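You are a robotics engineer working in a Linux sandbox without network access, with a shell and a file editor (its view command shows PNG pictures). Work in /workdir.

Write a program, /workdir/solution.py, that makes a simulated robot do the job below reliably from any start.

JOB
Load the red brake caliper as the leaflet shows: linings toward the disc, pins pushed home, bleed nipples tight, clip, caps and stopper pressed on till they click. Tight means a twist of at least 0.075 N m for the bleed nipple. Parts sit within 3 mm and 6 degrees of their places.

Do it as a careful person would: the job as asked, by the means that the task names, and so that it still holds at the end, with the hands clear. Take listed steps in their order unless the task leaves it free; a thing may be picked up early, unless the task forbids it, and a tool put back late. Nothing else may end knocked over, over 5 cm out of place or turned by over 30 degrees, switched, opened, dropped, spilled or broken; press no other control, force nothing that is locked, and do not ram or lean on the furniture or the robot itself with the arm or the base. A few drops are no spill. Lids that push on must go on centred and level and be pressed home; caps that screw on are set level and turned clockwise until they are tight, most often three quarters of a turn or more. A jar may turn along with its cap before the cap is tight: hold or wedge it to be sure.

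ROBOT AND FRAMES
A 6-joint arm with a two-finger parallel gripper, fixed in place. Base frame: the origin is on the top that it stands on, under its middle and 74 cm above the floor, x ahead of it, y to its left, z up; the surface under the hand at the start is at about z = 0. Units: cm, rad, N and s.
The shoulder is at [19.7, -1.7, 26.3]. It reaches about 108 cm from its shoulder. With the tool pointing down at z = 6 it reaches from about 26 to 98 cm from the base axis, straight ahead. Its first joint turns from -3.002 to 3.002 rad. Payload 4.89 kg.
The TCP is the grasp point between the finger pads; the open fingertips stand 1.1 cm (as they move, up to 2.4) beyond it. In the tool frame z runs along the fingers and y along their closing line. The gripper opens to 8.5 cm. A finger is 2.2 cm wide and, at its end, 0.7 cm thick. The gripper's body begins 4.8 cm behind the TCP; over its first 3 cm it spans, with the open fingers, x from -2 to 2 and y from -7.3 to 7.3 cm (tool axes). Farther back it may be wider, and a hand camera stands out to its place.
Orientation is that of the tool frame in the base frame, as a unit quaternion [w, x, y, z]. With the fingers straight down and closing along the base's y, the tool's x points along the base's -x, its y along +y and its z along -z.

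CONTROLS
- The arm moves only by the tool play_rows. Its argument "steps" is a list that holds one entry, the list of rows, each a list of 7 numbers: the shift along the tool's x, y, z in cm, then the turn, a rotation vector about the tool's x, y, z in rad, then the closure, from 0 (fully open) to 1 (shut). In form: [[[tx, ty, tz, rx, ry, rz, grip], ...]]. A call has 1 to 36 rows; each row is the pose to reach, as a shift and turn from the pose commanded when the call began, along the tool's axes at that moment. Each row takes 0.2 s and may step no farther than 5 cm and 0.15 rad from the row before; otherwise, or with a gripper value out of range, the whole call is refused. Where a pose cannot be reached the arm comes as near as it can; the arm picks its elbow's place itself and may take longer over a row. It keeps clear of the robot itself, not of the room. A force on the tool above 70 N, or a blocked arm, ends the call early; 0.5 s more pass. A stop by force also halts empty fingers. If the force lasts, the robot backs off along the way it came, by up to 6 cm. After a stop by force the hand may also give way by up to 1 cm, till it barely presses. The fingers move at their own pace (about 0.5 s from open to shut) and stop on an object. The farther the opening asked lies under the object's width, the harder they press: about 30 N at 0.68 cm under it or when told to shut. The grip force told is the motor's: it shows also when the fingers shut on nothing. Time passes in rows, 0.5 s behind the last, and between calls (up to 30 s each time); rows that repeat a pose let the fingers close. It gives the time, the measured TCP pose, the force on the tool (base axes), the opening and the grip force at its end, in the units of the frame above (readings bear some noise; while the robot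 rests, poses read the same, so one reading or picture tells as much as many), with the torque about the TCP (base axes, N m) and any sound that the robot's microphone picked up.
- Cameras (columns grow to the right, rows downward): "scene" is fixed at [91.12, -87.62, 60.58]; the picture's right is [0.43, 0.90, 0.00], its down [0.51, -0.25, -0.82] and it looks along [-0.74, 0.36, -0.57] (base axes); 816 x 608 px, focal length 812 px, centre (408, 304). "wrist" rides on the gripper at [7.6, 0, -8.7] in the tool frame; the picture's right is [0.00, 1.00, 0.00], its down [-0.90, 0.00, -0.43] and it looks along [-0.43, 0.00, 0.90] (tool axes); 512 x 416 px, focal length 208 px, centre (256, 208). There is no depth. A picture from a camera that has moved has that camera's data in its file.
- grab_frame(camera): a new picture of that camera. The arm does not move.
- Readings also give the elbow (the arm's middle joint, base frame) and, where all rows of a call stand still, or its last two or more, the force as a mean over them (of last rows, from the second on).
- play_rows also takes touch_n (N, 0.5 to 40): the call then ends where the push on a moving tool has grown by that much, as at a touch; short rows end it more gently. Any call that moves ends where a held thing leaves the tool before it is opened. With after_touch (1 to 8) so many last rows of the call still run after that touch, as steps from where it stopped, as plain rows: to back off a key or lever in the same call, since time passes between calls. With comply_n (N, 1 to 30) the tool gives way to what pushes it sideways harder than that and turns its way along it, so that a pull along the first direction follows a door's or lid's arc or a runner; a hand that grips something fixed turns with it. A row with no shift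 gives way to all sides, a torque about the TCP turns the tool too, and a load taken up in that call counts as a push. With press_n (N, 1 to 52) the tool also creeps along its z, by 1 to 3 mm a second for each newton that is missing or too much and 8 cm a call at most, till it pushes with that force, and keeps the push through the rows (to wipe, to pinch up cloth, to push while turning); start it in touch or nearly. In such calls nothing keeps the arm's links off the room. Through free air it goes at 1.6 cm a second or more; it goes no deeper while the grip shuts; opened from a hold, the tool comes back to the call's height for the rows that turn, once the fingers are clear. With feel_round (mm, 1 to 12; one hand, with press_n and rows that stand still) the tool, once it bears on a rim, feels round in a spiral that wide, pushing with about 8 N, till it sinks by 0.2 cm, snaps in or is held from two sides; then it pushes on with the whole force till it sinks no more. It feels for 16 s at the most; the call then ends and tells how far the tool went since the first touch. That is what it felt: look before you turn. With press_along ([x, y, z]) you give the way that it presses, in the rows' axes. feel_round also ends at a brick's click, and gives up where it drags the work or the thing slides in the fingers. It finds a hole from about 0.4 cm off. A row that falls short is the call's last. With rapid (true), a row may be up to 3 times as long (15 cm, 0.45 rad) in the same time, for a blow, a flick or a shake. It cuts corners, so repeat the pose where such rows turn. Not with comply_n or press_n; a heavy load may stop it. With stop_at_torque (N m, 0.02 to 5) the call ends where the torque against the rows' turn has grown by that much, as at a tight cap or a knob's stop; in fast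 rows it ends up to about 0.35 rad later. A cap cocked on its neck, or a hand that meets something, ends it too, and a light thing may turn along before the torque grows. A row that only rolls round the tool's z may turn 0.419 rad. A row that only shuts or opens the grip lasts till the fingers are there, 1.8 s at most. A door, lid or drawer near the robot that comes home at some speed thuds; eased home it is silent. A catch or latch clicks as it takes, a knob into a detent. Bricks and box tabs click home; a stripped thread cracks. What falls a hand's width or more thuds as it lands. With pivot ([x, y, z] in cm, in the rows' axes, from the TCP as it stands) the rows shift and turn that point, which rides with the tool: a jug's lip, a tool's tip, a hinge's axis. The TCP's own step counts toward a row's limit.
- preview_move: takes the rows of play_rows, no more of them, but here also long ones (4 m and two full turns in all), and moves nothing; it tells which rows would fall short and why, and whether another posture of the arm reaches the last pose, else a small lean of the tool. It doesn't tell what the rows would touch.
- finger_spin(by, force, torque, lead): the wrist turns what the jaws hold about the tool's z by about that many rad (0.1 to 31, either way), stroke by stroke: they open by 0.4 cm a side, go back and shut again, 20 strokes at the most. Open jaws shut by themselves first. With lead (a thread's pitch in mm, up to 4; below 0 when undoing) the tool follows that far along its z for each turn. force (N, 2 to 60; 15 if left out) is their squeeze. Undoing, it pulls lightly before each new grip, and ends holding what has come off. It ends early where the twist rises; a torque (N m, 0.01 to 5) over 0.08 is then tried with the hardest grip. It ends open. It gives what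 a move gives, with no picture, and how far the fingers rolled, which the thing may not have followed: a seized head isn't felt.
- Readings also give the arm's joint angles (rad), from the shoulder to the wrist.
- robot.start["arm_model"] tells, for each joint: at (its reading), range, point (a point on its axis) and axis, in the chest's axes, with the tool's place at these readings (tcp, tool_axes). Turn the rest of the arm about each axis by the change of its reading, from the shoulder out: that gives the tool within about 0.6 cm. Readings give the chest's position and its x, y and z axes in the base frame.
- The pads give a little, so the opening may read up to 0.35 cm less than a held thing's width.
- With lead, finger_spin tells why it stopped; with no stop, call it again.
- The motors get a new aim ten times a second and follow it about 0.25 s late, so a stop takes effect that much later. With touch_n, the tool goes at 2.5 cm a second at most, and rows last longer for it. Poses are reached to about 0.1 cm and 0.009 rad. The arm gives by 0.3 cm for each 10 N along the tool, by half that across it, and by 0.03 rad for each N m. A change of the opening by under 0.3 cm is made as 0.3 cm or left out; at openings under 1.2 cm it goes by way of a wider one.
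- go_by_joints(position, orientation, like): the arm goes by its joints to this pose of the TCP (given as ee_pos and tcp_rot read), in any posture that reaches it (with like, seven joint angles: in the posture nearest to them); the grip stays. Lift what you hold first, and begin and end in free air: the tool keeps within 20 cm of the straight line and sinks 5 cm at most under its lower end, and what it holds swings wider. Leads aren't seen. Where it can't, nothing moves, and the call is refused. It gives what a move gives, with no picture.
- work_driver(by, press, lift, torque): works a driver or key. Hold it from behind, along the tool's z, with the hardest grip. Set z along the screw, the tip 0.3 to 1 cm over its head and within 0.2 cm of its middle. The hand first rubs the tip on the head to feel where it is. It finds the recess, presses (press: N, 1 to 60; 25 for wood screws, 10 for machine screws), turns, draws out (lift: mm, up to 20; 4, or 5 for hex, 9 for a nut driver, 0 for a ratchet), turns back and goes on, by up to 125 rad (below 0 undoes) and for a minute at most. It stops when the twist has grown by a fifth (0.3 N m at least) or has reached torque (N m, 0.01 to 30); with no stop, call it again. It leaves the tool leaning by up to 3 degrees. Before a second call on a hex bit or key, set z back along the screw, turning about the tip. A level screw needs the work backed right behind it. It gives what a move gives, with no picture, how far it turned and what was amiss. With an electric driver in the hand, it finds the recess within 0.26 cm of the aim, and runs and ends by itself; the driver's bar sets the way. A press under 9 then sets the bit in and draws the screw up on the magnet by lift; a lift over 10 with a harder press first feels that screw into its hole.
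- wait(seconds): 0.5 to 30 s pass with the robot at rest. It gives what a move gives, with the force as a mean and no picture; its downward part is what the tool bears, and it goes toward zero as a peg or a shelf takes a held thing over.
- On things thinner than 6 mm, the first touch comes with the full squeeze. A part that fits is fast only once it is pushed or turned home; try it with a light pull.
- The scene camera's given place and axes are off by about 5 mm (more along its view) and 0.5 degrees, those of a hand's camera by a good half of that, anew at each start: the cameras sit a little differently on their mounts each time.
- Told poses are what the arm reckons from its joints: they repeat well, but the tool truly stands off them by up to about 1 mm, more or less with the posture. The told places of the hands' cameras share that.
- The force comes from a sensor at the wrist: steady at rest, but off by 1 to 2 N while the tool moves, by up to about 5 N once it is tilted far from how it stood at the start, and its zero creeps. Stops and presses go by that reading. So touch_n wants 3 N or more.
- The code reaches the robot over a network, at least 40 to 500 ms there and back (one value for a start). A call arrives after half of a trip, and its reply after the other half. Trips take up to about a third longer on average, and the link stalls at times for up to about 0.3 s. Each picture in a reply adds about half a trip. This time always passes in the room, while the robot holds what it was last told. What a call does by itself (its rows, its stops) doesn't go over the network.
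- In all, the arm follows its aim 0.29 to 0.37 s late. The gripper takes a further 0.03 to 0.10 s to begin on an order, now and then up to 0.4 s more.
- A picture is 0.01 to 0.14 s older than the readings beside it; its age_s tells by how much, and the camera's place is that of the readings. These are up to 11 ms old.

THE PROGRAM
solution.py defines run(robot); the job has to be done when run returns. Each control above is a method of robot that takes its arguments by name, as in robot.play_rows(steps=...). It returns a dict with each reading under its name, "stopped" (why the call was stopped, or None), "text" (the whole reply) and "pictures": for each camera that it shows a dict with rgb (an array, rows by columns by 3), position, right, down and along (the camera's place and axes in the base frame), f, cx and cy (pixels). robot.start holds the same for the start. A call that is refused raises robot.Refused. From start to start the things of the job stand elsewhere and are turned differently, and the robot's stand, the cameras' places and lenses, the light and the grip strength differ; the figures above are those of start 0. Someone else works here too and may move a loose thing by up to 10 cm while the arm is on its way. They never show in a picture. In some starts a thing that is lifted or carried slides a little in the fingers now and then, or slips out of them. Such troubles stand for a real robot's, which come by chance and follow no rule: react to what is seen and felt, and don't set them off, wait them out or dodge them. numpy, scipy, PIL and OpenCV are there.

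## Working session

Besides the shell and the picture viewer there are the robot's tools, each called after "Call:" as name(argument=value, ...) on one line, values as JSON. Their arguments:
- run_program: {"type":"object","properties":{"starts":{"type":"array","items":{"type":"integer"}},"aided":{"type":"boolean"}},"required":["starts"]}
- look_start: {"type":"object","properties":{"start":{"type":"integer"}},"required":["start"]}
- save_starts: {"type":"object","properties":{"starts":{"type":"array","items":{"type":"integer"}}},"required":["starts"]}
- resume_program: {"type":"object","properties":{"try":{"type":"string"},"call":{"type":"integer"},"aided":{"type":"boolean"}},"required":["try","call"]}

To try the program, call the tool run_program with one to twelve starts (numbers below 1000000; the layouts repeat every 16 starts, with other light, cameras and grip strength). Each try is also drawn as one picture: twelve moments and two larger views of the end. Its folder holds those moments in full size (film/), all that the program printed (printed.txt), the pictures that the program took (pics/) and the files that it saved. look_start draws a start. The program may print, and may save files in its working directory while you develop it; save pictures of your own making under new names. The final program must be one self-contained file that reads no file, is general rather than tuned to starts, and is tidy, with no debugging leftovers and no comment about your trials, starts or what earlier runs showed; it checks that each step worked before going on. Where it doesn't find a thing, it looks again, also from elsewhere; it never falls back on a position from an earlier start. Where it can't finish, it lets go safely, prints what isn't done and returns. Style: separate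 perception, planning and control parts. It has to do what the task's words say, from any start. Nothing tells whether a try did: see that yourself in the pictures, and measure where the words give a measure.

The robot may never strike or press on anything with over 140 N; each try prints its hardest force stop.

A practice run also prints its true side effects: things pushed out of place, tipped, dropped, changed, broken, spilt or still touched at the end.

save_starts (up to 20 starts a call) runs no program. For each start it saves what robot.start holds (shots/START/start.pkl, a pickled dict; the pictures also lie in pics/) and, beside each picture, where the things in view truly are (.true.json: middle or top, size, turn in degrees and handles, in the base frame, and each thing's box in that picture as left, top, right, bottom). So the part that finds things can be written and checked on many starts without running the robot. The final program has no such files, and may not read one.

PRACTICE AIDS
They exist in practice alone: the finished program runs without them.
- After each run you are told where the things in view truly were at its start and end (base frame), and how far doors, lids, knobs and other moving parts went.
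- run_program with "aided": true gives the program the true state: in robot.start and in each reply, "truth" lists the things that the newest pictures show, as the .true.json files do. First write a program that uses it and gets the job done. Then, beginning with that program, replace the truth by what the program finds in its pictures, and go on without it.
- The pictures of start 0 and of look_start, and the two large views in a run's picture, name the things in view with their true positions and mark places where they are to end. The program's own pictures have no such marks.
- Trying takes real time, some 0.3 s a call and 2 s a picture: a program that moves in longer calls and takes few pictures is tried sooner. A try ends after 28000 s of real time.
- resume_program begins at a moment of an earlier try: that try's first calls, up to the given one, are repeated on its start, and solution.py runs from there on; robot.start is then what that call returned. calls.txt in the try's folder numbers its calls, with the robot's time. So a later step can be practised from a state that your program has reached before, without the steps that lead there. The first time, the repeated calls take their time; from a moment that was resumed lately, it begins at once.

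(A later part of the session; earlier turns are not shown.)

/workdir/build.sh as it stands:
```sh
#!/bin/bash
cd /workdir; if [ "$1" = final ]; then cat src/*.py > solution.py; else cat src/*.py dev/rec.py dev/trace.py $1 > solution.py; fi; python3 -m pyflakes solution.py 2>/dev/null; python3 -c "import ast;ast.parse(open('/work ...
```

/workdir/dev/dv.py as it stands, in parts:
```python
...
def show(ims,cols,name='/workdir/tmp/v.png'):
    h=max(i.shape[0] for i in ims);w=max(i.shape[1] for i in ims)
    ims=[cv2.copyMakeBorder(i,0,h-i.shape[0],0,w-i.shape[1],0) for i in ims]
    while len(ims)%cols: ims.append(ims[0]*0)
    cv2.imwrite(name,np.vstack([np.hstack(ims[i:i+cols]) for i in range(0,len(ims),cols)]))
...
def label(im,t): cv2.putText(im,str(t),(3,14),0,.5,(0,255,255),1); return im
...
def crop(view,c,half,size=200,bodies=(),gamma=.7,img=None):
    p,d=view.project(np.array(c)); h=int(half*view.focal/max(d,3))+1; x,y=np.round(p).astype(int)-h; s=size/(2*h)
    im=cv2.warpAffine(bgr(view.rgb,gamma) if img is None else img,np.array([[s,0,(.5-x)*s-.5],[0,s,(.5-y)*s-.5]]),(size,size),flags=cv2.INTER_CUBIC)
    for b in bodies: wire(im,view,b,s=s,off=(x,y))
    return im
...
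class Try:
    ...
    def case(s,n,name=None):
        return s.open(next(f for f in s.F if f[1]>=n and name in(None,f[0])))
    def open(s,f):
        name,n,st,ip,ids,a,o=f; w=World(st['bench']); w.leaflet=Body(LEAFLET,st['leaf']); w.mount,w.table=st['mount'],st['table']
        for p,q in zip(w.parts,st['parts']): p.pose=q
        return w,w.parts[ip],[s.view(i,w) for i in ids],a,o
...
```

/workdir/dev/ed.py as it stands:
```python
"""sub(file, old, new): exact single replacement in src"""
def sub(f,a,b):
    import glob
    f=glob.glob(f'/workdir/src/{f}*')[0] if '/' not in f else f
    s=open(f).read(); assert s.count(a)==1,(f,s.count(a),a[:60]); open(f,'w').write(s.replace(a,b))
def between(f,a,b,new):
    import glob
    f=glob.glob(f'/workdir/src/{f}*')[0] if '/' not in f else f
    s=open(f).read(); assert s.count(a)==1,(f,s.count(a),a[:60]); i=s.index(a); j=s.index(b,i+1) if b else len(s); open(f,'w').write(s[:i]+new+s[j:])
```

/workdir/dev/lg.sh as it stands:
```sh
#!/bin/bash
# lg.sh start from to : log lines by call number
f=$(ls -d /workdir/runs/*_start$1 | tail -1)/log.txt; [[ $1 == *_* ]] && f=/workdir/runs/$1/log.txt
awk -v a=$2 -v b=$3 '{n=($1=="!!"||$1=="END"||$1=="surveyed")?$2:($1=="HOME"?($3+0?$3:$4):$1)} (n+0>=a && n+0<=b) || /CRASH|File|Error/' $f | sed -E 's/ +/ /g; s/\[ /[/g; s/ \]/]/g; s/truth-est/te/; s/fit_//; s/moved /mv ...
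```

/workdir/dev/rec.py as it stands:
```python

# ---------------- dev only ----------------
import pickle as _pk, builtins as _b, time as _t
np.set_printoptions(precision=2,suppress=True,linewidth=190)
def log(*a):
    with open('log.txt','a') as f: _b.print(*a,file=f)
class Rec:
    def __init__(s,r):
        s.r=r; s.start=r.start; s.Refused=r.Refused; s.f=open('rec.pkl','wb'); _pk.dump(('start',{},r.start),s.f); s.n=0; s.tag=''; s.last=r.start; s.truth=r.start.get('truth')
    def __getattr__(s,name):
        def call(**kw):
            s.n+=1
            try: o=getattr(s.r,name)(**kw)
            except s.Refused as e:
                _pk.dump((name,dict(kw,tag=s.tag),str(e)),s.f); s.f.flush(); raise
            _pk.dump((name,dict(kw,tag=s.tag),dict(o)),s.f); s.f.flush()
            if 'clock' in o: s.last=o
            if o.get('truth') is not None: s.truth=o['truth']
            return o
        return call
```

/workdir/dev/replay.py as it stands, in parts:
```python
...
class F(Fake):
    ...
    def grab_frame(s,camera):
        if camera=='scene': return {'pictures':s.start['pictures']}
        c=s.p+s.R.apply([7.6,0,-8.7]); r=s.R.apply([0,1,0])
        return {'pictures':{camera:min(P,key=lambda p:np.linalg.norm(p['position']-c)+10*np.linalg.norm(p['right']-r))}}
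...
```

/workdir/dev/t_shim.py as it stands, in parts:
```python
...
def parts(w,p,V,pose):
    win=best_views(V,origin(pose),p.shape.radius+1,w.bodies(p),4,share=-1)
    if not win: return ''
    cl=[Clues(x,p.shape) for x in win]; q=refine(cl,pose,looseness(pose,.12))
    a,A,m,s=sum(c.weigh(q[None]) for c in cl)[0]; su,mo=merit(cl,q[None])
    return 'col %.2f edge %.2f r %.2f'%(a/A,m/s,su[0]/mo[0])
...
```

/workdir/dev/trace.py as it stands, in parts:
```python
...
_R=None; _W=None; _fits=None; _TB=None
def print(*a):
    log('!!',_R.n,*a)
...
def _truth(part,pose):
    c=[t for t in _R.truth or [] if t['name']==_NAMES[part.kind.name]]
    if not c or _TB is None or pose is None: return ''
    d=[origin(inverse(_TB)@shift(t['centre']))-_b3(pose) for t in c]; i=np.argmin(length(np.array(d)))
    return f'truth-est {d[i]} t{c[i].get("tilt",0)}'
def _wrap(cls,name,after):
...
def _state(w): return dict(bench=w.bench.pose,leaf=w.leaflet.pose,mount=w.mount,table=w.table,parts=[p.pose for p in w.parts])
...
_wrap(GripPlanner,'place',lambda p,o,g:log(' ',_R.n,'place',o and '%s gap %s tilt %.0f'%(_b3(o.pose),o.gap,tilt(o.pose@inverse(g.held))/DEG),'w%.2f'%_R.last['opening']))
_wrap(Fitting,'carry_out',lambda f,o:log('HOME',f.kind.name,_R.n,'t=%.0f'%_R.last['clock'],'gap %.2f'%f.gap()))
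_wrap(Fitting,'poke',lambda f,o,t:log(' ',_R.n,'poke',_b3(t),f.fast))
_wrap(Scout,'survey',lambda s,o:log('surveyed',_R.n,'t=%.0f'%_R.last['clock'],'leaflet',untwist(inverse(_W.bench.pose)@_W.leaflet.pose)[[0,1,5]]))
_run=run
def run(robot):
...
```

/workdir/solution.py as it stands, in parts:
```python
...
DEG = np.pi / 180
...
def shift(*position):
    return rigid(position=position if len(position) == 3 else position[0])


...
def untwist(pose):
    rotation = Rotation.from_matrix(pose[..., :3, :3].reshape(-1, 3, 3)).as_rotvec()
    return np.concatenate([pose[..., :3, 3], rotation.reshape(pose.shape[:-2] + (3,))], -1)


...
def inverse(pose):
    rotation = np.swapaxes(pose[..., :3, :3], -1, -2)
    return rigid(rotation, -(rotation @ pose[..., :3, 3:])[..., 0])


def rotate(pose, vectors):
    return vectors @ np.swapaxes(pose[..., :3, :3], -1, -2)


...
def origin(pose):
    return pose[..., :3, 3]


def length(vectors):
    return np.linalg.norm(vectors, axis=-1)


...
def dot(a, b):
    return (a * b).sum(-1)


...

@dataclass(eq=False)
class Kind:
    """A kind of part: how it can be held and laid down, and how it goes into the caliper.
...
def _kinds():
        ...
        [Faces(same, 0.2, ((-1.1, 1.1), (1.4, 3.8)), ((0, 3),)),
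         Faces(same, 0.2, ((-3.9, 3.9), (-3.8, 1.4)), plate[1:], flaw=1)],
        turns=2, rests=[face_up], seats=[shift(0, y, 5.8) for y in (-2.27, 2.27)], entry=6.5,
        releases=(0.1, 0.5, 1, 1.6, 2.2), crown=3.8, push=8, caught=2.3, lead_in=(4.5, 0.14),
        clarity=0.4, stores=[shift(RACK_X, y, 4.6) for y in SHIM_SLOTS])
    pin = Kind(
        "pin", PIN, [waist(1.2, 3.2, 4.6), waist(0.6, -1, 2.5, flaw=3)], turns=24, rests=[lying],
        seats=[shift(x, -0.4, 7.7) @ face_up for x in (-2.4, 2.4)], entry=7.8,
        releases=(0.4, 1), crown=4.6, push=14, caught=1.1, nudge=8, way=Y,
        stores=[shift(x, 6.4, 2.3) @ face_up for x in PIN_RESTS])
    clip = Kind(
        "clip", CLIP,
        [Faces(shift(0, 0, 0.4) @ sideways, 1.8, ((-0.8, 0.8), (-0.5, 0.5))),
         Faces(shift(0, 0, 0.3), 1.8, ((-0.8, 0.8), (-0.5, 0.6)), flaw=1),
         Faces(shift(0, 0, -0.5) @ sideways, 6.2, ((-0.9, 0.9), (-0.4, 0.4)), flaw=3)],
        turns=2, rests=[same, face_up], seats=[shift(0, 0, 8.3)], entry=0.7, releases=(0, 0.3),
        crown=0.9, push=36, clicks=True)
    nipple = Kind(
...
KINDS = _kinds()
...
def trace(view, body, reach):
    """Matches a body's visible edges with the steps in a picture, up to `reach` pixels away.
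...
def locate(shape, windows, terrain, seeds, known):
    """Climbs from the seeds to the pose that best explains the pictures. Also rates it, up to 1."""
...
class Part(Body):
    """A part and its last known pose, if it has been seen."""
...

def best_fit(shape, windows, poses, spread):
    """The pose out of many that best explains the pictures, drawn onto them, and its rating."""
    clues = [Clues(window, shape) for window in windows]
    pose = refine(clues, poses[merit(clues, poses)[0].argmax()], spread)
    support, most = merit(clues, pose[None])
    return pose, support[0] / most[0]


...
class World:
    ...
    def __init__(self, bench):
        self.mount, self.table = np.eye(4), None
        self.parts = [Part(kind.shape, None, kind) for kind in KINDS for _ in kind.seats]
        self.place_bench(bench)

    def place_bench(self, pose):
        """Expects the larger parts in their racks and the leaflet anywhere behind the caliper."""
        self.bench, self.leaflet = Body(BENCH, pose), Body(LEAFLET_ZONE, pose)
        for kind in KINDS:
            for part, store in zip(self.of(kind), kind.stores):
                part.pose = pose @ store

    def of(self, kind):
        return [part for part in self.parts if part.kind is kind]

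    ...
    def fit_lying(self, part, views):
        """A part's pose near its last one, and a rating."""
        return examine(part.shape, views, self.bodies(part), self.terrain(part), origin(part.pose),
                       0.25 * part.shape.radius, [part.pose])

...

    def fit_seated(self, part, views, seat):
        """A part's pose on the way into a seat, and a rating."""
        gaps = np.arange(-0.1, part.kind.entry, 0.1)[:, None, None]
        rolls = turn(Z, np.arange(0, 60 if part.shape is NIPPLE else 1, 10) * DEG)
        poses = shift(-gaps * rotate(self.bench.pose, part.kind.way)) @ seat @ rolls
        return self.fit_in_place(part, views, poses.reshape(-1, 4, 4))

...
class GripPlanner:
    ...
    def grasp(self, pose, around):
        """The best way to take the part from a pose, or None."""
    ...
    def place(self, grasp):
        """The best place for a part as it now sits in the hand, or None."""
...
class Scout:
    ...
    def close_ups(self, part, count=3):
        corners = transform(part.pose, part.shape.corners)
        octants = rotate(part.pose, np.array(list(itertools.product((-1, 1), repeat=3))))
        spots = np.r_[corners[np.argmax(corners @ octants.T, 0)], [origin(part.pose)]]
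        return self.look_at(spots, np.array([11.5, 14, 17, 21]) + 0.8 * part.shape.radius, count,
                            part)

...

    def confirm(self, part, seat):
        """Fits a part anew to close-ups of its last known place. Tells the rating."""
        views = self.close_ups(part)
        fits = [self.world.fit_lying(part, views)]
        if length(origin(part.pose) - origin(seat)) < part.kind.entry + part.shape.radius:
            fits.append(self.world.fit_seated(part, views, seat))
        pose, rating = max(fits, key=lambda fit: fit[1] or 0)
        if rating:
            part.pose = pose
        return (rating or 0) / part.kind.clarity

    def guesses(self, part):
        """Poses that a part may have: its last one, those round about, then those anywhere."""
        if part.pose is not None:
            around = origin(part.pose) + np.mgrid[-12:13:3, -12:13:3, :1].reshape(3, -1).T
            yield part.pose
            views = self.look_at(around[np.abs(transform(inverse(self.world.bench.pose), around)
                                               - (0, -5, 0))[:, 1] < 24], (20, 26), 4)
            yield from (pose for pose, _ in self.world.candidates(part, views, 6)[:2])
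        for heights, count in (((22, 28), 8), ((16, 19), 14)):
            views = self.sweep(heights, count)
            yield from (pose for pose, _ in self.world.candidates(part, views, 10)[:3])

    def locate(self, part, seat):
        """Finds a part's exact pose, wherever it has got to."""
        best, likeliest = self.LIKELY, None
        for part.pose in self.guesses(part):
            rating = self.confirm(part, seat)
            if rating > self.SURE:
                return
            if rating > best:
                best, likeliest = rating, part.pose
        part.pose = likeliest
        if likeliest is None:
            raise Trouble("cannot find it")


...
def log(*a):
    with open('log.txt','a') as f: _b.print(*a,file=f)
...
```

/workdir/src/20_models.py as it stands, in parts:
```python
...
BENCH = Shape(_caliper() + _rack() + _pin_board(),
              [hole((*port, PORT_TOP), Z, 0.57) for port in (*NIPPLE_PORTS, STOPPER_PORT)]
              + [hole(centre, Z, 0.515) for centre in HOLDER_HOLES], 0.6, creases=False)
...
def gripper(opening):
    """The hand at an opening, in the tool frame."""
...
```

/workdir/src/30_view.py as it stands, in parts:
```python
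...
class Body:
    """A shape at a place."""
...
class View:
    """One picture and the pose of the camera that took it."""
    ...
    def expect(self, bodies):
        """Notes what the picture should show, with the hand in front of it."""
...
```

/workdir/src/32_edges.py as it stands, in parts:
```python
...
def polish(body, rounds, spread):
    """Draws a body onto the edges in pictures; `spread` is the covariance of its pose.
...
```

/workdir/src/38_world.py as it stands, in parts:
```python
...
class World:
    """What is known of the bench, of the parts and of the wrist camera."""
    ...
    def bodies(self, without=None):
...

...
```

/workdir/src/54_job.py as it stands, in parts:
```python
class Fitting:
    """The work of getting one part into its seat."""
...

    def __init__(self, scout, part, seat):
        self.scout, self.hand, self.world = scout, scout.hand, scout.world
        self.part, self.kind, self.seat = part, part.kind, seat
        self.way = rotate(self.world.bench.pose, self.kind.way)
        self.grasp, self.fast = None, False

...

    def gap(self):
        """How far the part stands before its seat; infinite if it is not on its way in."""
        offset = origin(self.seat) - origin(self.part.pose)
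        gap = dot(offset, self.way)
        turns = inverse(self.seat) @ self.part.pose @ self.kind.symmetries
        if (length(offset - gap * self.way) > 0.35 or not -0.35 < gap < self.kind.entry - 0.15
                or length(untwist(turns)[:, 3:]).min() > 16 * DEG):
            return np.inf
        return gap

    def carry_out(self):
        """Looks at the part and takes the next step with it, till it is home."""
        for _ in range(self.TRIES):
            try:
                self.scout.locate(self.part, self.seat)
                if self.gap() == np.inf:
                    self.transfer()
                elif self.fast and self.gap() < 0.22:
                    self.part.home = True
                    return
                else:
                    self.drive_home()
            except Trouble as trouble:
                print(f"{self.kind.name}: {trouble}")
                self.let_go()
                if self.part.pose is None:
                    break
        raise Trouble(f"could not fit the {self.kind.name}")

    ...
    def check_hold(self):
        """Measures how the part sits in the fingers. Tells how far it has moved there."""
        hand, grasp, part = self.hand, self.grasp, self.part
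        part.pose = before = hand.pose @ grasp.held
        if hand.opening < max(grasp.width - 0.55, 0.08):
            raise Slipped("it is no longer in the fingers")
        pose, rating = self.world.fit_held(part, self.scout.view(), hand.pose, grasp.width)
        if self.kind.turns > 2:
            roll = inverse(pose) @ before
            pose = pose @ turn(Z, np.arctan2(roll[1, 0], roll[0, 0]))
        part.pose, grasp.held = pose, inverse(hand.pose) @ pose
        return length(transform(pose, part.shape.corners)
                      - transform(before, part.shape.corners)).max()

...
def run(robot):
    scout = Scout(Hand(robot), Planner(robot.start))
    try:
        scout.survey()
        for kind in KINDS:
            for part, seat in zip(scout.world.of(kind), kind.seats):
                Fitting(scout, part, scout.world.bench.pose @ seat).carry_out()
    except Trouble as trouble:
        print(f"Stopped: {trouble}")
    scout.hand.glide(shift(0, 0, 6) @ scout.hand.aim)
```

```bash
cd /workdir/dev; python3 - <<'E'
from ed import *
between('38','@dataclass(eq=False)\nclass Part','def best_fit','''class Part:
    """A part, its last known pose if it has been seen, its seat and the way into that."""

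    def __init__(self, kind):
        self.kind, self.shape = kind, kind.shape
        self.pose = self.seat = self.way = None
        self.fast = False       # whether it was felt to go home

    def gap(self):
        """How far the part stands before its seat; infinite if it is not on its way in."""
        offset = origin(self.seat - self.pose)
        gap = dot(offset, self.way)
        turns = inverse(self.seat) @ self.pose @ self.kind.symmetries
        if (length(offset - gap * self.way) > 0.35 or not -0.35 < gap < self.kind.entry - 0.15
                or length(untwist(turns)[:, 3:]).min() > 16 * DEG):
            return np.inf
        return gap


''')
sub('38','[Part(kind.shape, None, kind) for kind','[Part(kind) for kind')
sub('38','''            for part, store in zip(self.of(kind), kind.stores):
''','''            for part, seat in zip(self.of(kind), kind.seats):
                part.seat, part.way = pose @ seat, rotate(pose, kind.way)
            for part, store in zip(self.of(kind), kind.stores):
''')
sub('38','def fit_seated(self, part, views, seat):\n        """A part\'s pose on the way into a seat','def fit_seated(self, part, views):\n        """A part\'s pose on the way into its seat')
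sub('38','shift(-gaps * rotate(self.bench.pose, part.kind.way)) @ seat @ rolls','shift(-gaps * part.way) @ part.seat @ rolls')
between('52','    def confirm','    def guesses','''    def confirm(self, part):
        """Fits a part anew to close-ups of its last known place. Tells how sure that is."""
        views, clarity = self.close_ups(part), part.kind.clarity
        pose, rating = self.world.fit_lying(part, views)
        if length(origin(part.pose - part.seat)) < part.kind.entry + part.shape.radius:
            seated, support = self.world.fit_seated(part, views)
            support = (support or 0) + 0.2 * clarity * (part.gap() < np.inf)
            if support > rating:
                pose, rating = seated, support
        if rating > 0:
            part.pose = pose
        return rating / clarity

''')
sub('52','def locate(self, part, seat):','def locate(self, part):')
sub('52','self.confirm(part, seat)','self.confirm(part)')
sub('22','caught=1.1, nudge=8, way=Y,\n        stores','caught=1.1, nudge=8, way=Y,\n        clarity=0.7, stores')
s=open('/workdir/src/54_job.py').read()
i=s.index('    def gap(self)'); j=s.index('    def carry_out'); s=s[:i]+s[j:]
s=s.replace('self.gap()','self.part.gap()').replace('self.fast','self.part.fast').replace('self.scout.locate(self.part, self.seat)','self.scout.locate(self.part)')
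s=s.replace('''    def __init__(self, scout, part, seat):''','''    def __init__(self, scout, part):''').replace('''part, part.kind, seat
        self.way = rotate(self.world.bench.pose, self.kind.way)
        self.grasp, self.part.fast = None, False''','''part, part.kind, part.seat
        self.way, self.grasp = part.way, None''').replace("                    self.part.home = True\n","")
s=s.replace('''        for kind in KINDS:
            for part, seat in zip(scout.world.of(kind), kind.seats):
                Fitting(scout, part, scout.world.bench.pose @ seat).carry_out()''','''        for part in scout.world.parts:
            Fitting(scout, part).carry_out()''')
s=s.replace('''        if self.kind.turns > 2:
            roll''','''        if self.kind.clarity < 1:
            return 0
        if self.kind.turns > 2:
            roll''')
open('/workdir/src/54_job.py','w').write(s)
sub('/workdir/dev/trace.py','%f.gap()','%f.part.gap()')
sub('/workdir/dev/trace.py','_run=run','''_wrap(Fitting,'check_hold',lambda f,o:(_R.grab_frame(camera='scene'),log('  ',_R.n,'HOLD',f.kind.name,_truth(f.part,f.part.pose),'w%.2f'%f.hand.opening),_pk.dump(('hold',_R.n,_state(_W),_W.parts.index(f.part),[_R.n-1],(f.hand.pose,f.grasp.width),None),_fits)))
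_run=run''')
E
cd ..; ./build.sh; grep -n "Fitting\|TRIES" solution.py | head
```

```text
1780:class Fitting:
1782:    TRIES, TORQUE = 10, 0.18
1794:        for _ in range(self.TRIES):
1950:            Fitting(scout, part).carry_out()
2021:_wrap(Fitting,'carry_out',lambda f,o:log('HOME',f.kind.name,_R.n,'t=%.0f'%_R.last['clock'],'gap %.2f'%f.part.gap()))
2022:_wrap(Fitting,'poke',lambda f,o,t:log(' ',_R.n,'poke',_b3(t),f.fast))
2024:_wrap(Fitting,'check_hold',lambda f,o:(_R.grab_frame(camera='scene'),log('  ',_R.n,'HOLD',f.kind.name,_truth(f.part,f.part.pose),'w%.2f'%f.hand.opening),_pk.dump(('hold',_R.n,_state(_W),_W.parts.index(f.part),[_R.n-1],(f.hand.pose,f.grasp.width),None),_fits)))
```

Call:
run_program(starts=[0,1,2,3,4,6,7,8], aided=true)

```text
start 0: the program ran to its end; ended at 395 s after 206 calls; force stops 0; side effects: none; picture: runs/019_start0/film.png
truly, at the start (base frame, cm): caliper pad middle [45.2, -75.8, 4.0], turned 135.0 degrees; pad shim middle [38.2, -82.7, 4.6], turned 135.0 degrees; pad pin middle [11.5, -57.0, 2.3], turned 135.0 degrees; caliper pad middle [41.8, -79.1, 4.0], turned 135.0 degrees; pad shim middle [35.3, -85.7, 4.6], turned 135.0 degrees; pad pin middle [14.0, -59.5, 2.3], turned 135.0 degrees; spring clip middle [10.3, -40.4, 0.9], turned -180.0 degrees; bleed nipple middle [14.5, -43.9, 0.7], turned -171.0 degrees; bleed nipple middle [4.9, -47.2, 0.7], turned 9.0 degrees; dust cap middle [28.8, -55.9, 1.4], turned 43.0 degrees; dust cap middle [17.0, -73.7, 0.8], turned -71.0 degrees; port stopper middle [13.6, -69.9, 0.9], turned -40.0 degrees; caliper leaflet middle [0.3, -79.7, 13.3], turned 133.0 degrees; thick washer middle [-0.5, -38.5, 2.0], turned 135.0 degrees; base gasket middle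 [-6.7, -43.3, 1.9], turned 135.0 degrees; thick washer middle [-3.0, -36.0, 2.0], turned 135.0 degrees
truly, at the end (base frame, cm): caliper pad middle [30.2, -64.7, 5.2], turned -45.0 degrees; pad shim middle [30.8, -63.9, 5.8], turned 135.0 degrees; pad pin middle [11.5, -57.0, 2.3], turned 135.0 degrees; caliper pad middle [28.2, -66.6, 5.2], turned 135.0 degrees; pad shim middle [27.5, -67.3, 5.8], turned 135.0 degrees; pad pin middle [31.2, -67.0, 7.6], turned 135.0 degrees; spring clip middle [10.3, -40.4, 0.9], turned -180.0 degrees; dust cap middle [28.8, -55.9, 1.4], turned 43.0 degrees; dust cap middle [17.0, -73.7, 0.8], turned -71.0 degrees; port stopper middle [13.6, -69.9, 0.9], turned -40.0 degrees; caliper leaflet middle [0.3, -79.7, 13.3], turned 133.0 degrees; thick washer middle [-0.5, -38.5, 2.0], turned 135.0 degrees

start 1: the program ran to its end; ended at 688 s after 371 calls; force stops 0; side effects: none; picture: runs/019_start1/film.png
truly, at the start (base frame, cm): caliper pad middle [21.7, 85.5, 4.0], turned -90.0 degrees; pad shim middle [31.5, 85.5, 4.6], turned -90.0 degrees; pad pin middle [32.2, 48.4, 2.3], turned -90.0 degrees; caliper pad middle [26.5, 85.5, 4.0], turned -90.0 degrees; pad shim middle [35.7, 85.5, 4.6], turned -90.0 degrees; pad pin middle [32.2, 52.0, 2.3], turned -90.0 degrees; spring clip middle [13.3, 50.6, 0.9], turned -117.0 degrees; bleed nipple middle [23.2, 55.5, 0.8], turned -13.0 degrees; bleed nipple middle [23.2, 39.6, 0.7], turned -147.0 degrees; dust cap middle [30.3, 36.5, 0.8], turned 171.0 degrees; dust cap middle [19.4, 78.6, 0.8], turned -58.0 degrees; port stopper middle [25.0, 77.7, 0.9], turned -96.0 degrees; base gasket middle [35.4, 25.9, 1.9], turned -90.0 degrees; head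 gasket middle [35.4, 17.1, 1.9], turned -90.0 degrees; thick washer middle [27.6, 23.3, 2.0], turned -90.0 degrees; thick washer middle [27.6, 26.9, 2.0], turned -90.0 degrees
truly, at the end (base frame, cm): caliper pad middle [24.4, 67.1, 5.2], turned 90.0 degrees; pad shim middle [23.5, 67.0, 5.8], turned 90.0 degrees; pad pin middle [32.2, 48.4, 2.3], turned -90.0 degrees; caliper pad middle [27.2, 67.1, 5.2], turned -90.0 degrees; pad shim middle [28.2, 67.1, 5.8], turned 90.0 degrees; pad pin middle [25.4, 69.4, 7.6], turned -90.0 degrees; spring clip middle [13.3, 50.6, 0.9], turned -117.0 degrees; bleed nipple middle [23.2, 55.5, 0.8], turned -13.0 degrees; dust cap middle [19.4, 78.6, 0.8], turned -58.0 degrees; port stopper middle [25.0, 77.7, 0.9], turned -96.0 degrees; caliper leaflet middle [55.3, 67.2, 13.3], turned -96.0 degrees

start 2: the program ran to its end; ended at 214 s after 109 calls; force stops 0; side effects: none; picture: runs/019_start2/film.png
truly, at the start (base frame, cm): caliper pad middle [21.7, 85.5, 4.0], turned -90.0 degrees; pad shim middle [31.5, 85.5, 4.6], turned -90.0 degrees; pad pin middle [32.2, 48.4, 2.3], turned -90.0 degrees; caliper pad middle [26.5, 85.5, 4.0], turned -90.0 degrees; pad shim middle [35.7, 85.5, 4.6], turned -90.0 degrees; pad pin middle [32.2, 52.0, 2.3], turned -90.0 degrees; spring clip middle [36.7, 70.0, 0.9], turned 106.0 degrees; bleed nipple middle [39.1, 42.7, 0.7], turned -144.0 degrees; bleed nipple middle [40.0, 61.5, 0.7], turned 144.0 degrees; dust cap middle [34.1, 37.5, 0.8], turned 52.0 degrees; dust cap middle [11.7, 42.8, 0.8], turned -33.0 degrees; port stopper middle [17.2, 51.4, 0.9], turned 65.0 degrees
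truly, at the end (base frame, cm): caliper pad middle [24.4, 67.0, 5.2], turned 90.0 degrees; pad shim middle [31.5, 85.5, 4.6], turned -90.0 degrees; pad pin middle [32.2, 48.4, 2.3], turned -90.0 degrees; caliper pad middle [27.2, 67.0, 5.2], turned -90.0 degrees; pad shim middle [35.7, 85.5, 4.6], turned -90.0 degrees; pad pin middle [32.2, 52.0, 2.3], turned -90.0 degrees; spring clip middle [36.7, 70.0, 0.9], turned 106.0 degrees; bleed nipple middle [40.0, 61.5, 0.7], turned 144.0 degrees; dust cap middle [34.1, 37.5, 0.8], turned 52.0 degrees; dust cap middle [11.7, 42.8, 0.8], turned -33.0 degrees; port stopper middle [17.2, 51.4, 0.9], turned 65.0 degrees; caliper leaflet middle [54.9, 70.1, 13.3], turned -94.0 degrees; thick washer middle [27.6, 26.9, 2.0], turned -90.0 degrees; base gasket middle [35.4, 25.9, 1.9], turned -90.0 degrees; thick washer middle [27.6, 23.3, 2.0], turned -90.0 degrees; dowel sleeve middle [23.0, 23.3, 1.6], turned -90.0 degrees

start 3: the program ran to its end; ended at 442 s after 277 calls; force stops 0; side effects: none; picture: runs/019_start3/film.png
truly, at the start (base frame, cm): caliper pad middle [21.7, 75.5, 4.0], turned -90.0 degrees; pad shim middle [31.5, 75.5, 4.6], turned -90.0 degrees; pad pin middle [32.2, 38.4, 2.3], turned -90.0 degrees; caliper pad middle [26.5, 75.5, 4.0], turned -90.0 degrees; pad shim middle [35.7, 75.5, 4.6], turned -90.0 degrees; pad pin middle [32.2, 42.0, 2.3], turned -90.0 degrees; spring clip middle [37.9, 32.0, 1.3], turned 136.0 degrees; bleed nipple middle [37.3, 53.9, 0.7], turned -94.0 degrees; bleed nipple middle [11.4, 50.5, 0.7], turned -1.0 degrees; dust cap middle [39.6, 59.5, 0.8], turned -144.0 degrees; dust cap middle [41.3, 50.8, 0.8], turned 80.0 degrees; port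 stopper middle [22.6, 26.4, 0.9], turned 6.0 degrees; thick washer middle [27.6, 16.9, 2.0], turned -90.0 degrees
truly, at the end (base frame, cm): caliper pad middle [24.4, 57.0, 5.2], turned 90.0 degrees; pad shim middle [23.4, 56.9, 5.8], turned 90.0 degrees; pad pin middle [32.2, 38.4, 2.3], turned -90.0 degrees; caliper pad middle [27.2, 57.1, 5.2], turned -90.0 degrees; pad shim middle [28.2, 57.1, 5.8], turned -90.0 degrees; pad pin middle [25.4, 59.4, 7.6], turned -90.0 degrees; spring clip middle [37.9, 32.0, 1.3], turned 136.0 degrees; bleed nipple middle [37.3, 53.9, 0.7], turned -94.0 degrees; bleed nipple middle [11.4, 50.5, 0.7], turned -1.0 degrees; dust cap middle [39.6, 59.5, 0.8], turned -144.0 degrees; dust cap middle [41.3, 50.8, 0.8], turned 80.0 degrees; caliper leaflet middle [55.5, 62.3, 13.3], turned -93.0 degrees

start 4: the program ran to its end; ended at 478 s after 247 calls; force stops 0; side effects: none; picture: runs/019_start4/film.png
truly, at the start (base frame, cm): caliper pad middle [21.7, 85.5, 4.0], turned -90.0 degrees; pad shim middle [31.5, 85.5, 4.6], turned -90.0 degrees; pad pin middle [32.2, 48.4, 2.3], turned -90.0 degrees; caliper pad middle [26.5, 85.5, 4.0], turned -90.0 degrees; pad shim middle [35.7, 85.5, 4.6], turned -90.0 degrees; pad pin middle [32.2, 52.0, 2.3], turned -90.0 degrees; spring clip middle [41.2, 62.3, 0.9], turned -126.0 degrees; bleed nipple middle [16.4, 49.3, 0.7], turned 99.0 degrees; bleed nipple middle [18.5, 41.4, 0.7], turned -91.0 degrees; dust cap middle [39.5, 35.8, 0.8], turned -96.0 degrees; dust cap middle [16.3, 64.4, 0.7], turned 87.0 degrees; port stopper middle [21.7, 41.4, 0.8], turned -84.0 degrees; base gasket middle [35.4, 25.9, 1.9], turned -90.0 degrees; thick washer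 middle [27.6, 26.9, 2.0], turned -90.0 degrees; thick washer middle [27.6, 23.3, 2.0], turned -90.0 degrees; thick washer middle [27.6, 19.7, 2.0], turned -90.0 degrees
truly, at the end (base frame, cm): caliper pad middle [24.4, 67.1, 5.2], turned 90.0 degrees; pad shim middle [23.5, 67.0, 5.8], turned -90.0 degrees; pad pin middle [32.2, 48.4, 2.3], turned -90.0 degrees; caliper pad middle [27.2, 67.0, 5.2], turned -90.0 degrees; pad shim middle [28.2, 67.0, 5.8], turned -90.0 degrees; pad pin middle [25.4, 69.4, 7.6], turned -90.0 degrees; spring clip middle [41.2, 62.3, 0.9], turned -126.0 degrees; bleed nipple middle [16.4, 49.3, 0.7], turned 99.0 degrees; bleed nipple middle [18.5, 41.4, 0.7], turned -91.0 degrees; dust cap middle [39.5, 35.8, 0.8], turned -96.0 degrees; dust cap middle [16.3, 64.4, 0.7], turned 87.0 degrees; port stopper middle [21.7, 41.4, 0.8], turned -84.0 degrees; caliper leaflet middle [56.0, 62.7, 13.3], turned -89.0 degrees; thick washer middle [27.6, 26.9, 2.0], turned -90.0 degrees

start 6: the program ran to its end; ended at 729 s after 444 calls; force stops 0; side effects: none; picture: runs/019_start6/film.png
truly, at the start (base frame, cm): caliper pad middle [45.2, -68.7, 4.0], turned 135.0 degrees; pad shim middle [38.2, -75.7, 4.6], turned 135.0 degrees; pad pin middle [11.5, -49.9, 2.3], turned 135.0 degrees; caliper pad middle [41.8, -72.1, 4.0], turned 135.0 degrees; pad shim middle [35.3, -78.6, 4.6], turned 135.0 degrees; pad pin middle [14.0, -52.4, 2.3], turned 135.0 degrees; spring clip middle [25.4, -72.3, 0.9], turned 47.0 degrees; bleed nipple middle [36.4, -68.6, 0.7], turned -74.0 degrees; bleed nipple middle [8.4, -40.7, 0.7], turned -135.0 degrees; dust cap middle [19.0, -65.8, 0.8], turned -32.0 degrees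; dust cap middle [-2.9, -49.2, 0.8], turned -138.0 degrees; port stopper middle [49.7, -58.2, 0.9], turned -43.0 degrees
truly, at the end (base frame, cm): caliper pad middle [30.2, -57.6, 5.3], turned -45.0 degrees; pad shim middle [30.8, -57.0, 5.8], turned 135.0 degrees; pad pin middle [11.5, -49.9, 2.3], turned 135.0 degrees; caliper pad middle [28.1, -59.4, 5.2], turned 135.0 degrees; pad shim middle [27.6, -60.2, 5.8], turned -45.0 degrees; pad pin middle [31.1, -59.9, 7.6], turned 135.0 degrees; spring clip middle [25.4, -72.3, 0.9], turned 47.0 degrees; bleed nipple middle [36.4, -68.6, 0.7], turned -74.0 degrees; bleed nipple middle [8.4, -40.7, 0.7], turned -135.0 degrees; dust cap middle [19.0, -65.8, 0.8], turned -32.0 degrees; dust cap middle [-2.9, -49.2, 0.8], turned -138.0 degrees; port stopper middle [49.7, -58.2, 0.9], turned -43.0 degrees; caliper leaflet middle [-1.2, -70.5, 13.3], turned 137.0 degrees; thick washer middle [-0.5, -31.5, 2.0], turned 135.0 degrees

start 7: the program ran to its end; ended at 490 s after 240 calls; force stops 0; side effects: none; picture: runs/019_start7/film.png
truly, at the start (base frame, cm): caliper pad middle [45.1, -68.7, 4.0], turned 135.0 degrees; pad shim middle [38.2, -75.7, 4.6], turned 135.0 degrees; pad pin middle [11.5, -50.0, 2.3], turned 135.0 degrees; caliper pad middle [41.8, -72.1, 4.0], turned 135.0 degrees; pad shim middle [35.2, -78.6, 4.6], turned 135.0 degrees; pad pin middle [14.0, -52.4, 2.3], turned 135.0 degrees; spring clip middle [5.8, -42.7, 0.9], turned 3.0 degrees; bleed nipple middle [23.1, -49.6, 0.7], turned -78.0 degrees; bleed nipple middle [11.6, -32.2, 0.7], turned -84.0 degrees; dust cap middle [48.9, -52.1, 0.8], turned -32.0 degrees; dust cap middle [15.4, -62.4, 0.8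], turned -107.0 degrees; port stopper middle [16.2, -68.4, 0.9], turned -38.0 degrees; caliper leaflet middle [13.9, -86.7, 13.3], turned 134.0 degrees; thick washer middle [-0.5, -31.5, 2.0], turned 135.0 degrees; base gasket middle [-6.7, -36.3, 1.9], turned 135.0 degrees; thick washer middle [-3.0, -28.9, 2.0], turned 135.0 degrees
truly, at the end (base frame, cm): caliper pad middle [30.2, -57.7, 5.2], turned -45.0 degrees; pad shim middle [30.8, -56.9, 5.8], turned 135.0 degrees; pad pin middle [11.5, -50.0, 2.3], turned 135.0 degrees; caliper pad middle [28.2, -59.5, 5.2], turned 135.0 degrees; pad shim middle [27.5, -60.1, 5.8], turned -45.0 degrees; pad pin middle [31.1, -60.0, 7.6], turned 135.0 degrees; spring clip middle [5.8, -42.7, 0.9], turned 3.0 degrees; bleed nipple middle [23.1, -49.6, 0.7], turned -78.0 degrees; bleed nipple middle [11.6, -32.2, 0.7], turned -84.0 degrees; dust cap middle [48.9, -52.1, 0.8], turned -32.0 degrees; dust cap middle [15.4, -62.4, 0.8], turned -107.0 degrees; port stopper middle [16.2, -68.4, 0.9], turned -38.0 degrees; caliper leaflet middle [13.9, -86.7, 13.3], turned 134.0 degrees; thick washer middle [-0.5, -31.5, 2.0], turned 135.0 degrees

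start 8: the program ran to its end; ended at 384 s after 220 calls; force stops 0; side effects: none; picture: runs/019_start8/film.png
truly, at the start (base frame, cm): caliper pad middle [21.7, 80.5, 4.0], turned -90.0 degrees; pad shim middle [31.5, 80.5, 4.6], turned -90.0 degrees; pad pin middle [32.2, 43.4, 2.3], turned -90.0 degrees; caliper pad middle [26.5, 80.5, 4.0], turned -90.0 degrees; pad shim middle [35.7, 80.5, 4.6], turned -90.0 degrees; pad pin middle [32.2, 47.0, 2.3], turned -90.0 degrees; spring clip middle [24.7, 31.6, 0.9], turned -122.0 degrees; bleed nipple middle [14.1, 37.1, 0.7], turned -55.0 degrees; bleed nipple middle [31.9, 72.7, 0.7], turned 133.0 degrees; dust cap middle [24.3, 38.4, 1.6], turned 133.0 degrees; dust cap middle [40.2, 48.7, 0.8], turned -140.0 degrees; port stopper middle [28.7, 53.2, 1.5], turned -28.0 degrees; caliper leaflet middle [56.4, 50.4, 13.3], turned -87.0 degrees
truly, at the end (base frame, cm): caliper pad middle [24.4, 62.0, 5.2], turned 90.0 degrees; pad shim middle [23.4, 61.9, 5.8], turned 90.0 degrees; pad pin middle [32.2, 43.4, 2.3], turned -90.0 degrees; caliper pad middle [27.2, 62.1, 5.2], turned -90.0 degrees; pad shim middle [28.2, 62.1, 5.8], turned -90.0 degrees; pad pin middle [32.2, 47.0, 2.3], turned -90.0 degrees; spring clip middle [24.7, 31.6, 0.9], turned -122.0 degrees; bleed nipple middle [14.1, 37.1, 0.7], turned -55.0 degrees; dust cap middle [24.3, 38.4, 1.6], turned 133.0 degrees; dust cap middle [40.2, 48.7, 0.8], turned -140.0 degrees; port stopper middle [28.7, 53.2, 1.5], turned -28.0 degrees; caliper leaflet middle [56.4, 50.4, 13.3], turned -87.0 degrees; thick washer middle [27.6, 21.9, 2.0], turned -90.0 degrees; base gasket middle [35.4, 20.9, 1.9], turned -90.0 degrees
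```

```bash
cd /workdir; for s in 0 1 2 3 4 6 7 8; do echo "== $s: $(grep '^!!' runs/019_start$s/log.txt | cut -d' ' -f2- | cut -c1-50 | tr '\n' '|' | cut -c1-330)"; grep -A12 CRASH runs/019_start$s/log.txt | tail -4; done; dev/lg.sh 0 185 210
```

```text
== 0: 
           ~^^^^^^^^^^^^^
  File "solution.py", line 1802, in carry_out
    self.drive_home()
    ~~~~~~~~~~~~~~~^^
== 1: 128 shim: it has been moved|155 shim: found no way to take it|161 shim: found no way to take it|167 shim: found no way to take it|173 shim: found no way to take it|
           ~^^^^^^^^^^^^^
  File "solution.py", line 1802, in carry_out
    self.drive_home()
    ~~~~~~~~~~~~~~~^^
== 2: 
           ~^^^^^^^^^^^^^
  File "solution.py", line 1802, in carry_out
    self.drive_home()
    ~~~~~~~~~~~~~~~^^
== 3: 
           ~^^^^^^^^^^^^^
  File "solution.py", line 1802, in carry_out
    self.drive_home()
    ~~~~~~~~~~~~~~~^^
== 4: 
           ~^^^^^^^^^^^^^
  File "solution.py", line 1802, in carry_out
    self.drive_home()
    ~~~~~~~~~~~~~~~^^
== 6: 268 pin: it has been moved|352 pin: found no way to take it|358 pin: found no way to take it|370 pin: the fingers missed it|424 pin: it has been moved|
           ~^^^^^^^^^^^^^
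  File "solution.py", line 1802, in carry_out
    self.drive_home()
    ~~~~~~~~~~~~~~~^^
== 7: 79 pad: it slipped out of the fingers|163 shim: it slipped out of the fingers|
           ~^^^^^^^^^^^^^
  File "solution.py", line 1802, in carry_out
    self.drive_home()
    ~~~~~~~~~~~~~~~^^
== 8: 201 shim: the fingers missed it|
           ~^^^^^^^^^^^^^
  File "solution.py", line 1802, in carry_out
    self.drive_home()
    ~~~~~~~~~~~~~~~^^
 195 lying pin [-0.54 0.18 9.28] z [0.58 0.12 0.8] r=-0.15 mv2.66 100deg te [-1.89 -0.92 -1.68] t90
 195 in_place pin [-2.46 -0.8 7.68] z [0.01 -1. 0.] r=0.07 mv0.08 1deg te [0.04 0.05 -0.08] t90
 201 blocked 0.39 before [-2.42 -6.09 9.45] F[0.8 1.2 -0.1] w0.00
 205 press [-2.42 -6.06 9.45] clicks 0
CRASH Traceback (most recent call last):
 File "solution.py", line 2029, in run
 File "solution.py", line 1950, in run
 File "solution.py", line 1988, in g
 File "solution.py", line 1802, in carry_out
 File "solution.py", line 1915, in drive_home
 File "solution.py", line 1992, in g
 File "solution.py", line 2022, in <lambda>
AttributeError: 'Fitting' object has no attribute 'fast'
END 206 t=395 cpu 54
```

```bash
cd /workdir; sed -i 's/_b3(t),f.fast))/_b3(t),f.part.fast))/' dev/trace.py; for s in 0 1 2 3 4 6 7 8; do echo "== $s"; grep -h "HOLD" runs/019_start$s/log.txt | sed -E 's/ +/ /g; s/HOLD //; s/truth-est //; s/\[ /[/; s/ \]/]/; s/ w[0-9.]+//' | tr '\n' ';'; echo; done
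```

```text
== 0
 46 pad [0.02 -0.04 -0.] t2; 50 pad [-0.05 -0.04 -0.04] t0; 80 pad [0.04 -0.06 -0.03] t2; 83 pad [-0.03 0.01 -0.03] t0; 112 shim [0.02 0.03 -0.09] t0; 115 shim [0.06 0.03 -0.62] t1; 145 shim [0.06 0.02 -0.02] t0; 148 shim [0.07 0.08 -0.41] t1; 179 pin [0.04 0.01 -0.09] t90; 182 pin [-0.02 0. -0.12] t89;
== 1
 46 pad [0.06 0.07 -0.13] t1; 50 pad [0.04 0. -0.03] t1; 81 pad [-0.04 0.06 -0.07] t1; 84 pad [-0. 0.01 0.01] t0; 278 shim [0. 0.01 0.02] t1; 282 shim [0.09 -0.02 -0.01] t1; 311 shim [0.17 0.01 -0.03] t0; 315 shim [0. 0.01 -0.01] t1; 344 pin [0.12 -0.03 0.01] t90; 347 pin [0.09 0.02 -0.03] t90;
== 2
 46 pad [0.02 -0.04 -0.06] t1; 50 pad [-0.06 -0.02 -0.05] t1; 81 pad [0.01 -0.01 -0.01] t1; 84 pad [0.06 0.02 -0.01] t1;
== 3
 48 pad [0.1 -0.07 -0.02] t2; 52 pad [0.02 -0.1 -0.04] t1; 82 pad [0.03 -0.04 -0.03] t2; 85 pad [-0.06 -0.06 0.05] t1; 114 shim [0.02 -0.05 0.04] t0; 118 shim [0.08 -0.05 0.] t1; 147 shim [0. -0.06 -0.07] t1; 150 shim [0.01 0.01 -0.03] t1; 179 pin [0.03 -0.04 -0.06] t90; 182 pin [0.11 -0.05 -0.21] t88;
== 4
 46 pad [0.1 0.05 -0.05] t1; 50 pad [0.06 -0. -0.09] t1; 81 pad [0. -0.07 -0.09] t2; 84 pad [0.04 0.01 -0.1] t1; 113 shim [-0.04 -0.01 -0.23] t1; 116 shim [-0.04 0.05 -0.44] t2; 147 shim [0.09 0.04 -0.06] t0; 150 shim [0.08 0.06 -0.12] t1; 179 pin [0.11 0.03 -0.03] t90; 182 pin [0.08 0.03 -0.07] t87;
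== 6
 48 pad [0.01 -0.03 -0.07] t2; 52 pad [-0.02 -0.01 -0.06] t0; 82 pad [0.05 0. -0.02] t1; 85 pad [-0.07 0.02 -0.05] t0; 114 shim [0.01 0. -0.11] t1; 117 shim [-0.09 -0.02 -0.11] t0; 146 shim [-0.07 0.01 0.09] t1; 150 shim [-0.1 -0.01 0.02] t1; 179 pin [-0.05 0.04 -0.01] t90; 182 pin [-0.04 0.09 -0.01] t89;
== 7
 48 pad [0.07 0.05 -0.1] t2; 52 pad [0.13 0.01 0.02] t0; 97 pad [0.04 0.04 0.] t2; 100 pad [0.05 -0.01 -0.08] t0; 130 shim [0.02 -0.01 -0.07] t0; 133 shim [0.03 0. -0.02] t1; 162 shim [0.01 0.02 -0.08] t1; 180 shim [0.06 -0.04 -0.1] t4; 184 shim [0.19 -0.06 -0.17] t1; 213 pin [0.1 -0. -0.07] t90; 216 pin [0.05 -0.09 -0.11] t90;
== 8
 48 pad [-0.03 -0.03 -0.02] t1; 52 pad [0.09 -0.04 0.01] t1; 82 pad [0.08 0.02 -0.] t2; 85 pad [0.07 -0.05 0.33] t1; 88 pad [0.16 0.02 0.38] t4; 144 shim [0.01 0.03 -0.02] t1; 148 shim [0.19 -0.08 -0.1] t0; 177 shim [0.04 0.03 -0.12] t1; 180 shim [-0.02 -0.02 -0.05] t1;
```

```bash
cd /workdir; dev/lg.sh 2 72 110; echo; dev/lg.sh 8 160 220 | grep -v HOLD; echo; dev/lg.sh 7 155 185 | grep -v HOLD
```

```text
 75 in_place pad [-18.51 0.68 4.06] z [-0. -0.03 1.] r=0.64 mv0.02 0deg te [0.02 0.02 -0.06] t2
 80 held pad [-18.5 0.71 6.51] z [-0.01 -0.02 1.] r=0.45 mv0.04 0deg te [0.01 -0.01 -0.01] t1
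 81 HOLD pad te [0.01 -0.01 -0.01] t1 w1.48
 81 place [0. 1.38 6.35] gap 1.1 tilt 0 w1.48
 83 held pad [0.05 1.48 11.41] z [0. -0. 1.] r=0.45 mv0.01 0deg te [0.06 0.02 -0.01] t1
 84 HOLD pad te [0.06 0.02 -0.01] t1 w1.48
 98 lying pad [0.03 1.51 4.13] z [0.01 0.06 -1.] r=0.57 mv2.26 179deg te [-0.02 -0.11 1.07] t2
 98 in_place pad [0.04 1.37 5.47] z [-0.01 -0.02 1.] r=0.55 mv0.91 1deg te [-0.03 0.03 -0.27] t2
 104 blocked 0.33 before [0.01 1.45 9.55] F[-0.4 0.4 1.7] w0.00
 108 press [0.01 1.46 9.53] clicks 0
CRASH Traceback (most recent call last):
 File "solution.py", line 2029, in run
 File "solution.py", line 1950, in run
 File "solution.py", line 1988, in g
 File "solution.py", line 1802, in carry_out
 File "solution.py", line 1915, in drive_home
 File "solution.py", line 1992, in g
 File "solution.py", line 2022, in <lambda>
AttributeError: 'Fitting' object has no attribute 'fast'
END 109 t=214 cpu 38

 162 lying shim [1.49 -8.02 3.6] z [0.88 -0.22 -0.42] r=-0.2 mv6.40 157deg te [-1.38 5.62 2.2] t0
 162 in_place shim [0.07 -2.34 5.75] z [0.01 -0. 1.] r=0.26 mv0.25 180deg te [0.04 -0.06 0.05] t0
HOME shim 162 t=282 gap -0.05
 168 lying shim [-18.51 9.85 4.67] z [-0. 0. 1.] r=0.24 mv0.09 180deg te [0.02 0.05 -0.07] t0
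 168 grasp [-18.53 9.86 9.85] tilt 0 w0.2 o1.3 
 171 in_place shim [-18.51 9.87 4.67] z [-0. 0. 1.] r=0.26 mv0.02 0deg te [0.02 0.03 -0.07] t0
 176 held shim [-18.73 9.87 8.15] z [-0.12 0. 0.99] r=0.28 mv0.95 7deg te [0.24 0.03 -0.95] t1
 177 place [0. 2.27 5.9] gap 0.1 tilt 0 w0.19
 179 held shim [0.32 2.42 14.31] z [-0.18 0. 0.98] r=0.37 mv0.29 10deg te [-0.31 -0.02 -0.21] t1
 194 lying shim [1.19 -4. 8.55] z [0.7 0.29 0.65] r=0.25 mv6.96 50deg te [-1.08 1.6 -2.75] t0
 194 in_place shim [-0.06 2.18 5.7] z [-0. 0.01 1.] r=0.1 mv0.26 180deg te [0.07 0.22 0.1] t0
 194 grasp [4.77 -2.35 12.24] tilt 37 w0.2 o1.6 
 198 in_place shim [1.2 -4.02 8.56] z [0.7 0.28 0.66] r=0.06 mv0.03 2deg te [-1.09 1.62 -2.76] t0
!! 201 shim: the fingers missed it
 210 lying shim [0.73 -6.44 4.22] z [-1. 0.03 0.08] r=-0.03 mv4.98 130deg te [-0.62 4.04 1.58] t0
 210 in_place shim [-0.03 2.35 5.92] z [-0.01 0. 1.] r=0.13 mv6.95 51deg te [0.04 0.05 -0.12] t0
 216 blocked 0.31 before [0.03 2.27 11.93] F[0. 0.2 0.9] w0.00
 219 press [0.02 2.27 11.91] clicks 0
CRASH Traceback (most recent call last):
 File "solution.py", line 2029, in run
 File "solution.py", line 1950, in run
 File "solution.py", line 1988, in g
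 File "solution.py", line 1802, in carry_out
 File "solution.py", line 1915, in drive_home
 File "solution.py", line 1992, in g
 File "solution.py", line 2022, in <lambda>
AttributeError: 'Fitting' object has no attribute 'fast'
END 220 t=384 cpu 51

 156 in_place shim [-18.52 9.91 4.65] z [-0. 0. 1.] r=0.23 mv0.01 0deg te [0.09 -0.01 -0.05] t0
 161 held shim [-17.77 9.89 8.13] z [-0.18 0. 0.98] r=0.34 mv1.18 10deg te [-0.67 0.01 -1.03] t1
 162 place [-0. 2.27 5.9] gap 0.1 tilt 0 w0.20
!! 163 shim: it slipped out of the fingers
 171 lying shim [-17.96 10.14 4.73] z [-0. 0.07 1.] r=0.26 mv9.63 6deg te [0.08 0.04 -0.13] t4
 171 grasp [-17.96 10.5 9.7] tilt 4 w0.2 o1.6 
 174 in_place shim [-17.93 10.13 4.72] z [0. 0.08 1.] r=0.3 mv0.02 0deg te [0.06 0.05 -0.12] t4
 179 held shim [-18. 10.16 7.2] z [0. 0.07 1.] r=0.24 mv0.01 0deg te [0.06 -0.05 -0.1] t4
 180 place [-0. 2.27 5.9] gap 0.1 tilt 0 w0.20
 183 held shim [-0.23 2.46 13.6] z [0.23 0. 0.97] r=0.35 mv0.72 14deg te [0.46 -0.06 0.5] t1
CRASH Traceback (most recent call last):
 File "solution.py", line 2029, in run
 File "solution.py", line 1950, in run
 File "solution.py", line 1988, in g
 File "solution.py", line 1802, in carry_out
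 File "solution.py", line 1915, in drive_home
 File "solution.py", line 1992, in g
 File "solution.py", line 2022, in <lambda>
AttributeError: 'Fitting' object has no attribute 'fast'
```

```bash
cd /workdir/dev; cat > t_hold.py <<'E'
from dv import *
def scene_view(T,n,w,tool,width):
    v=View(T.R[n][2]['pictures']['scene'],[Body(gripper(round(width,1)),tool)],table=None); return v
def cal_scene(T,w):
    v=View(T.R[0][2]['pictures']['scene']); w0=World(w.bench.pose); b=Body(BENCH,w.bench.pose)
    for reach in (9,6,4,3,2,2):
        v.expect([b]+w0.bodies()[2:]); polish(b,[([v],reach)],np.diag([.6]*3+[.01]*3)**2)
    return inverse(v.told)@w.bench.pose@inverse(b.pose)@v.told
if __name__=='__main__':
  ims=[]
  for s,ns in ((0,(115,182)),(1,(282,347)),(3,(150,182)),(4,(116,182)),(6,(150,182)),(7,(184,216)),(8,(148,88))):
    T=Try(f'019_start{s}'); m=None
    for n in ns:
        w,p,V,(tool,width),o=T.case(n,'hold')
        if m is None: m=cal_scene(T,w); print(s,untwist(m))
        v=View(T.R[n][2]['pictures']['scene'],mount=m)
        ims+=[label(crop(v,origin(p.pose),8,240),f'{s}:{n}'),crop(v,origin(p.pose),8,240,[Body(p.shape,p.pose),Body(BENCH,w.bench.pose)])]
  show(ims,8)
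E
python3 t_hold.py
```

```text
0 [-0.047  0.165 -0.263  0.003 -0.008 -0.013]
1 [0.167 0.219 0.078 0.001 0.004 0.003]
3 [ 0.414 -0.687  0.302  0.004 -0.001 -0.002]
4 [ 0.029  0.424 -0.884  0.002 -0.004  0.01 ]
6 [ 0.006  0.228 -0.065 -0.    -0.006 -0.003]
7 [ 0.496 -0.12   0.251 -0.    -0.007 -0.004]
8 [-0.139  0.005 -0.623  0.001 -0.002 -0.002]
```

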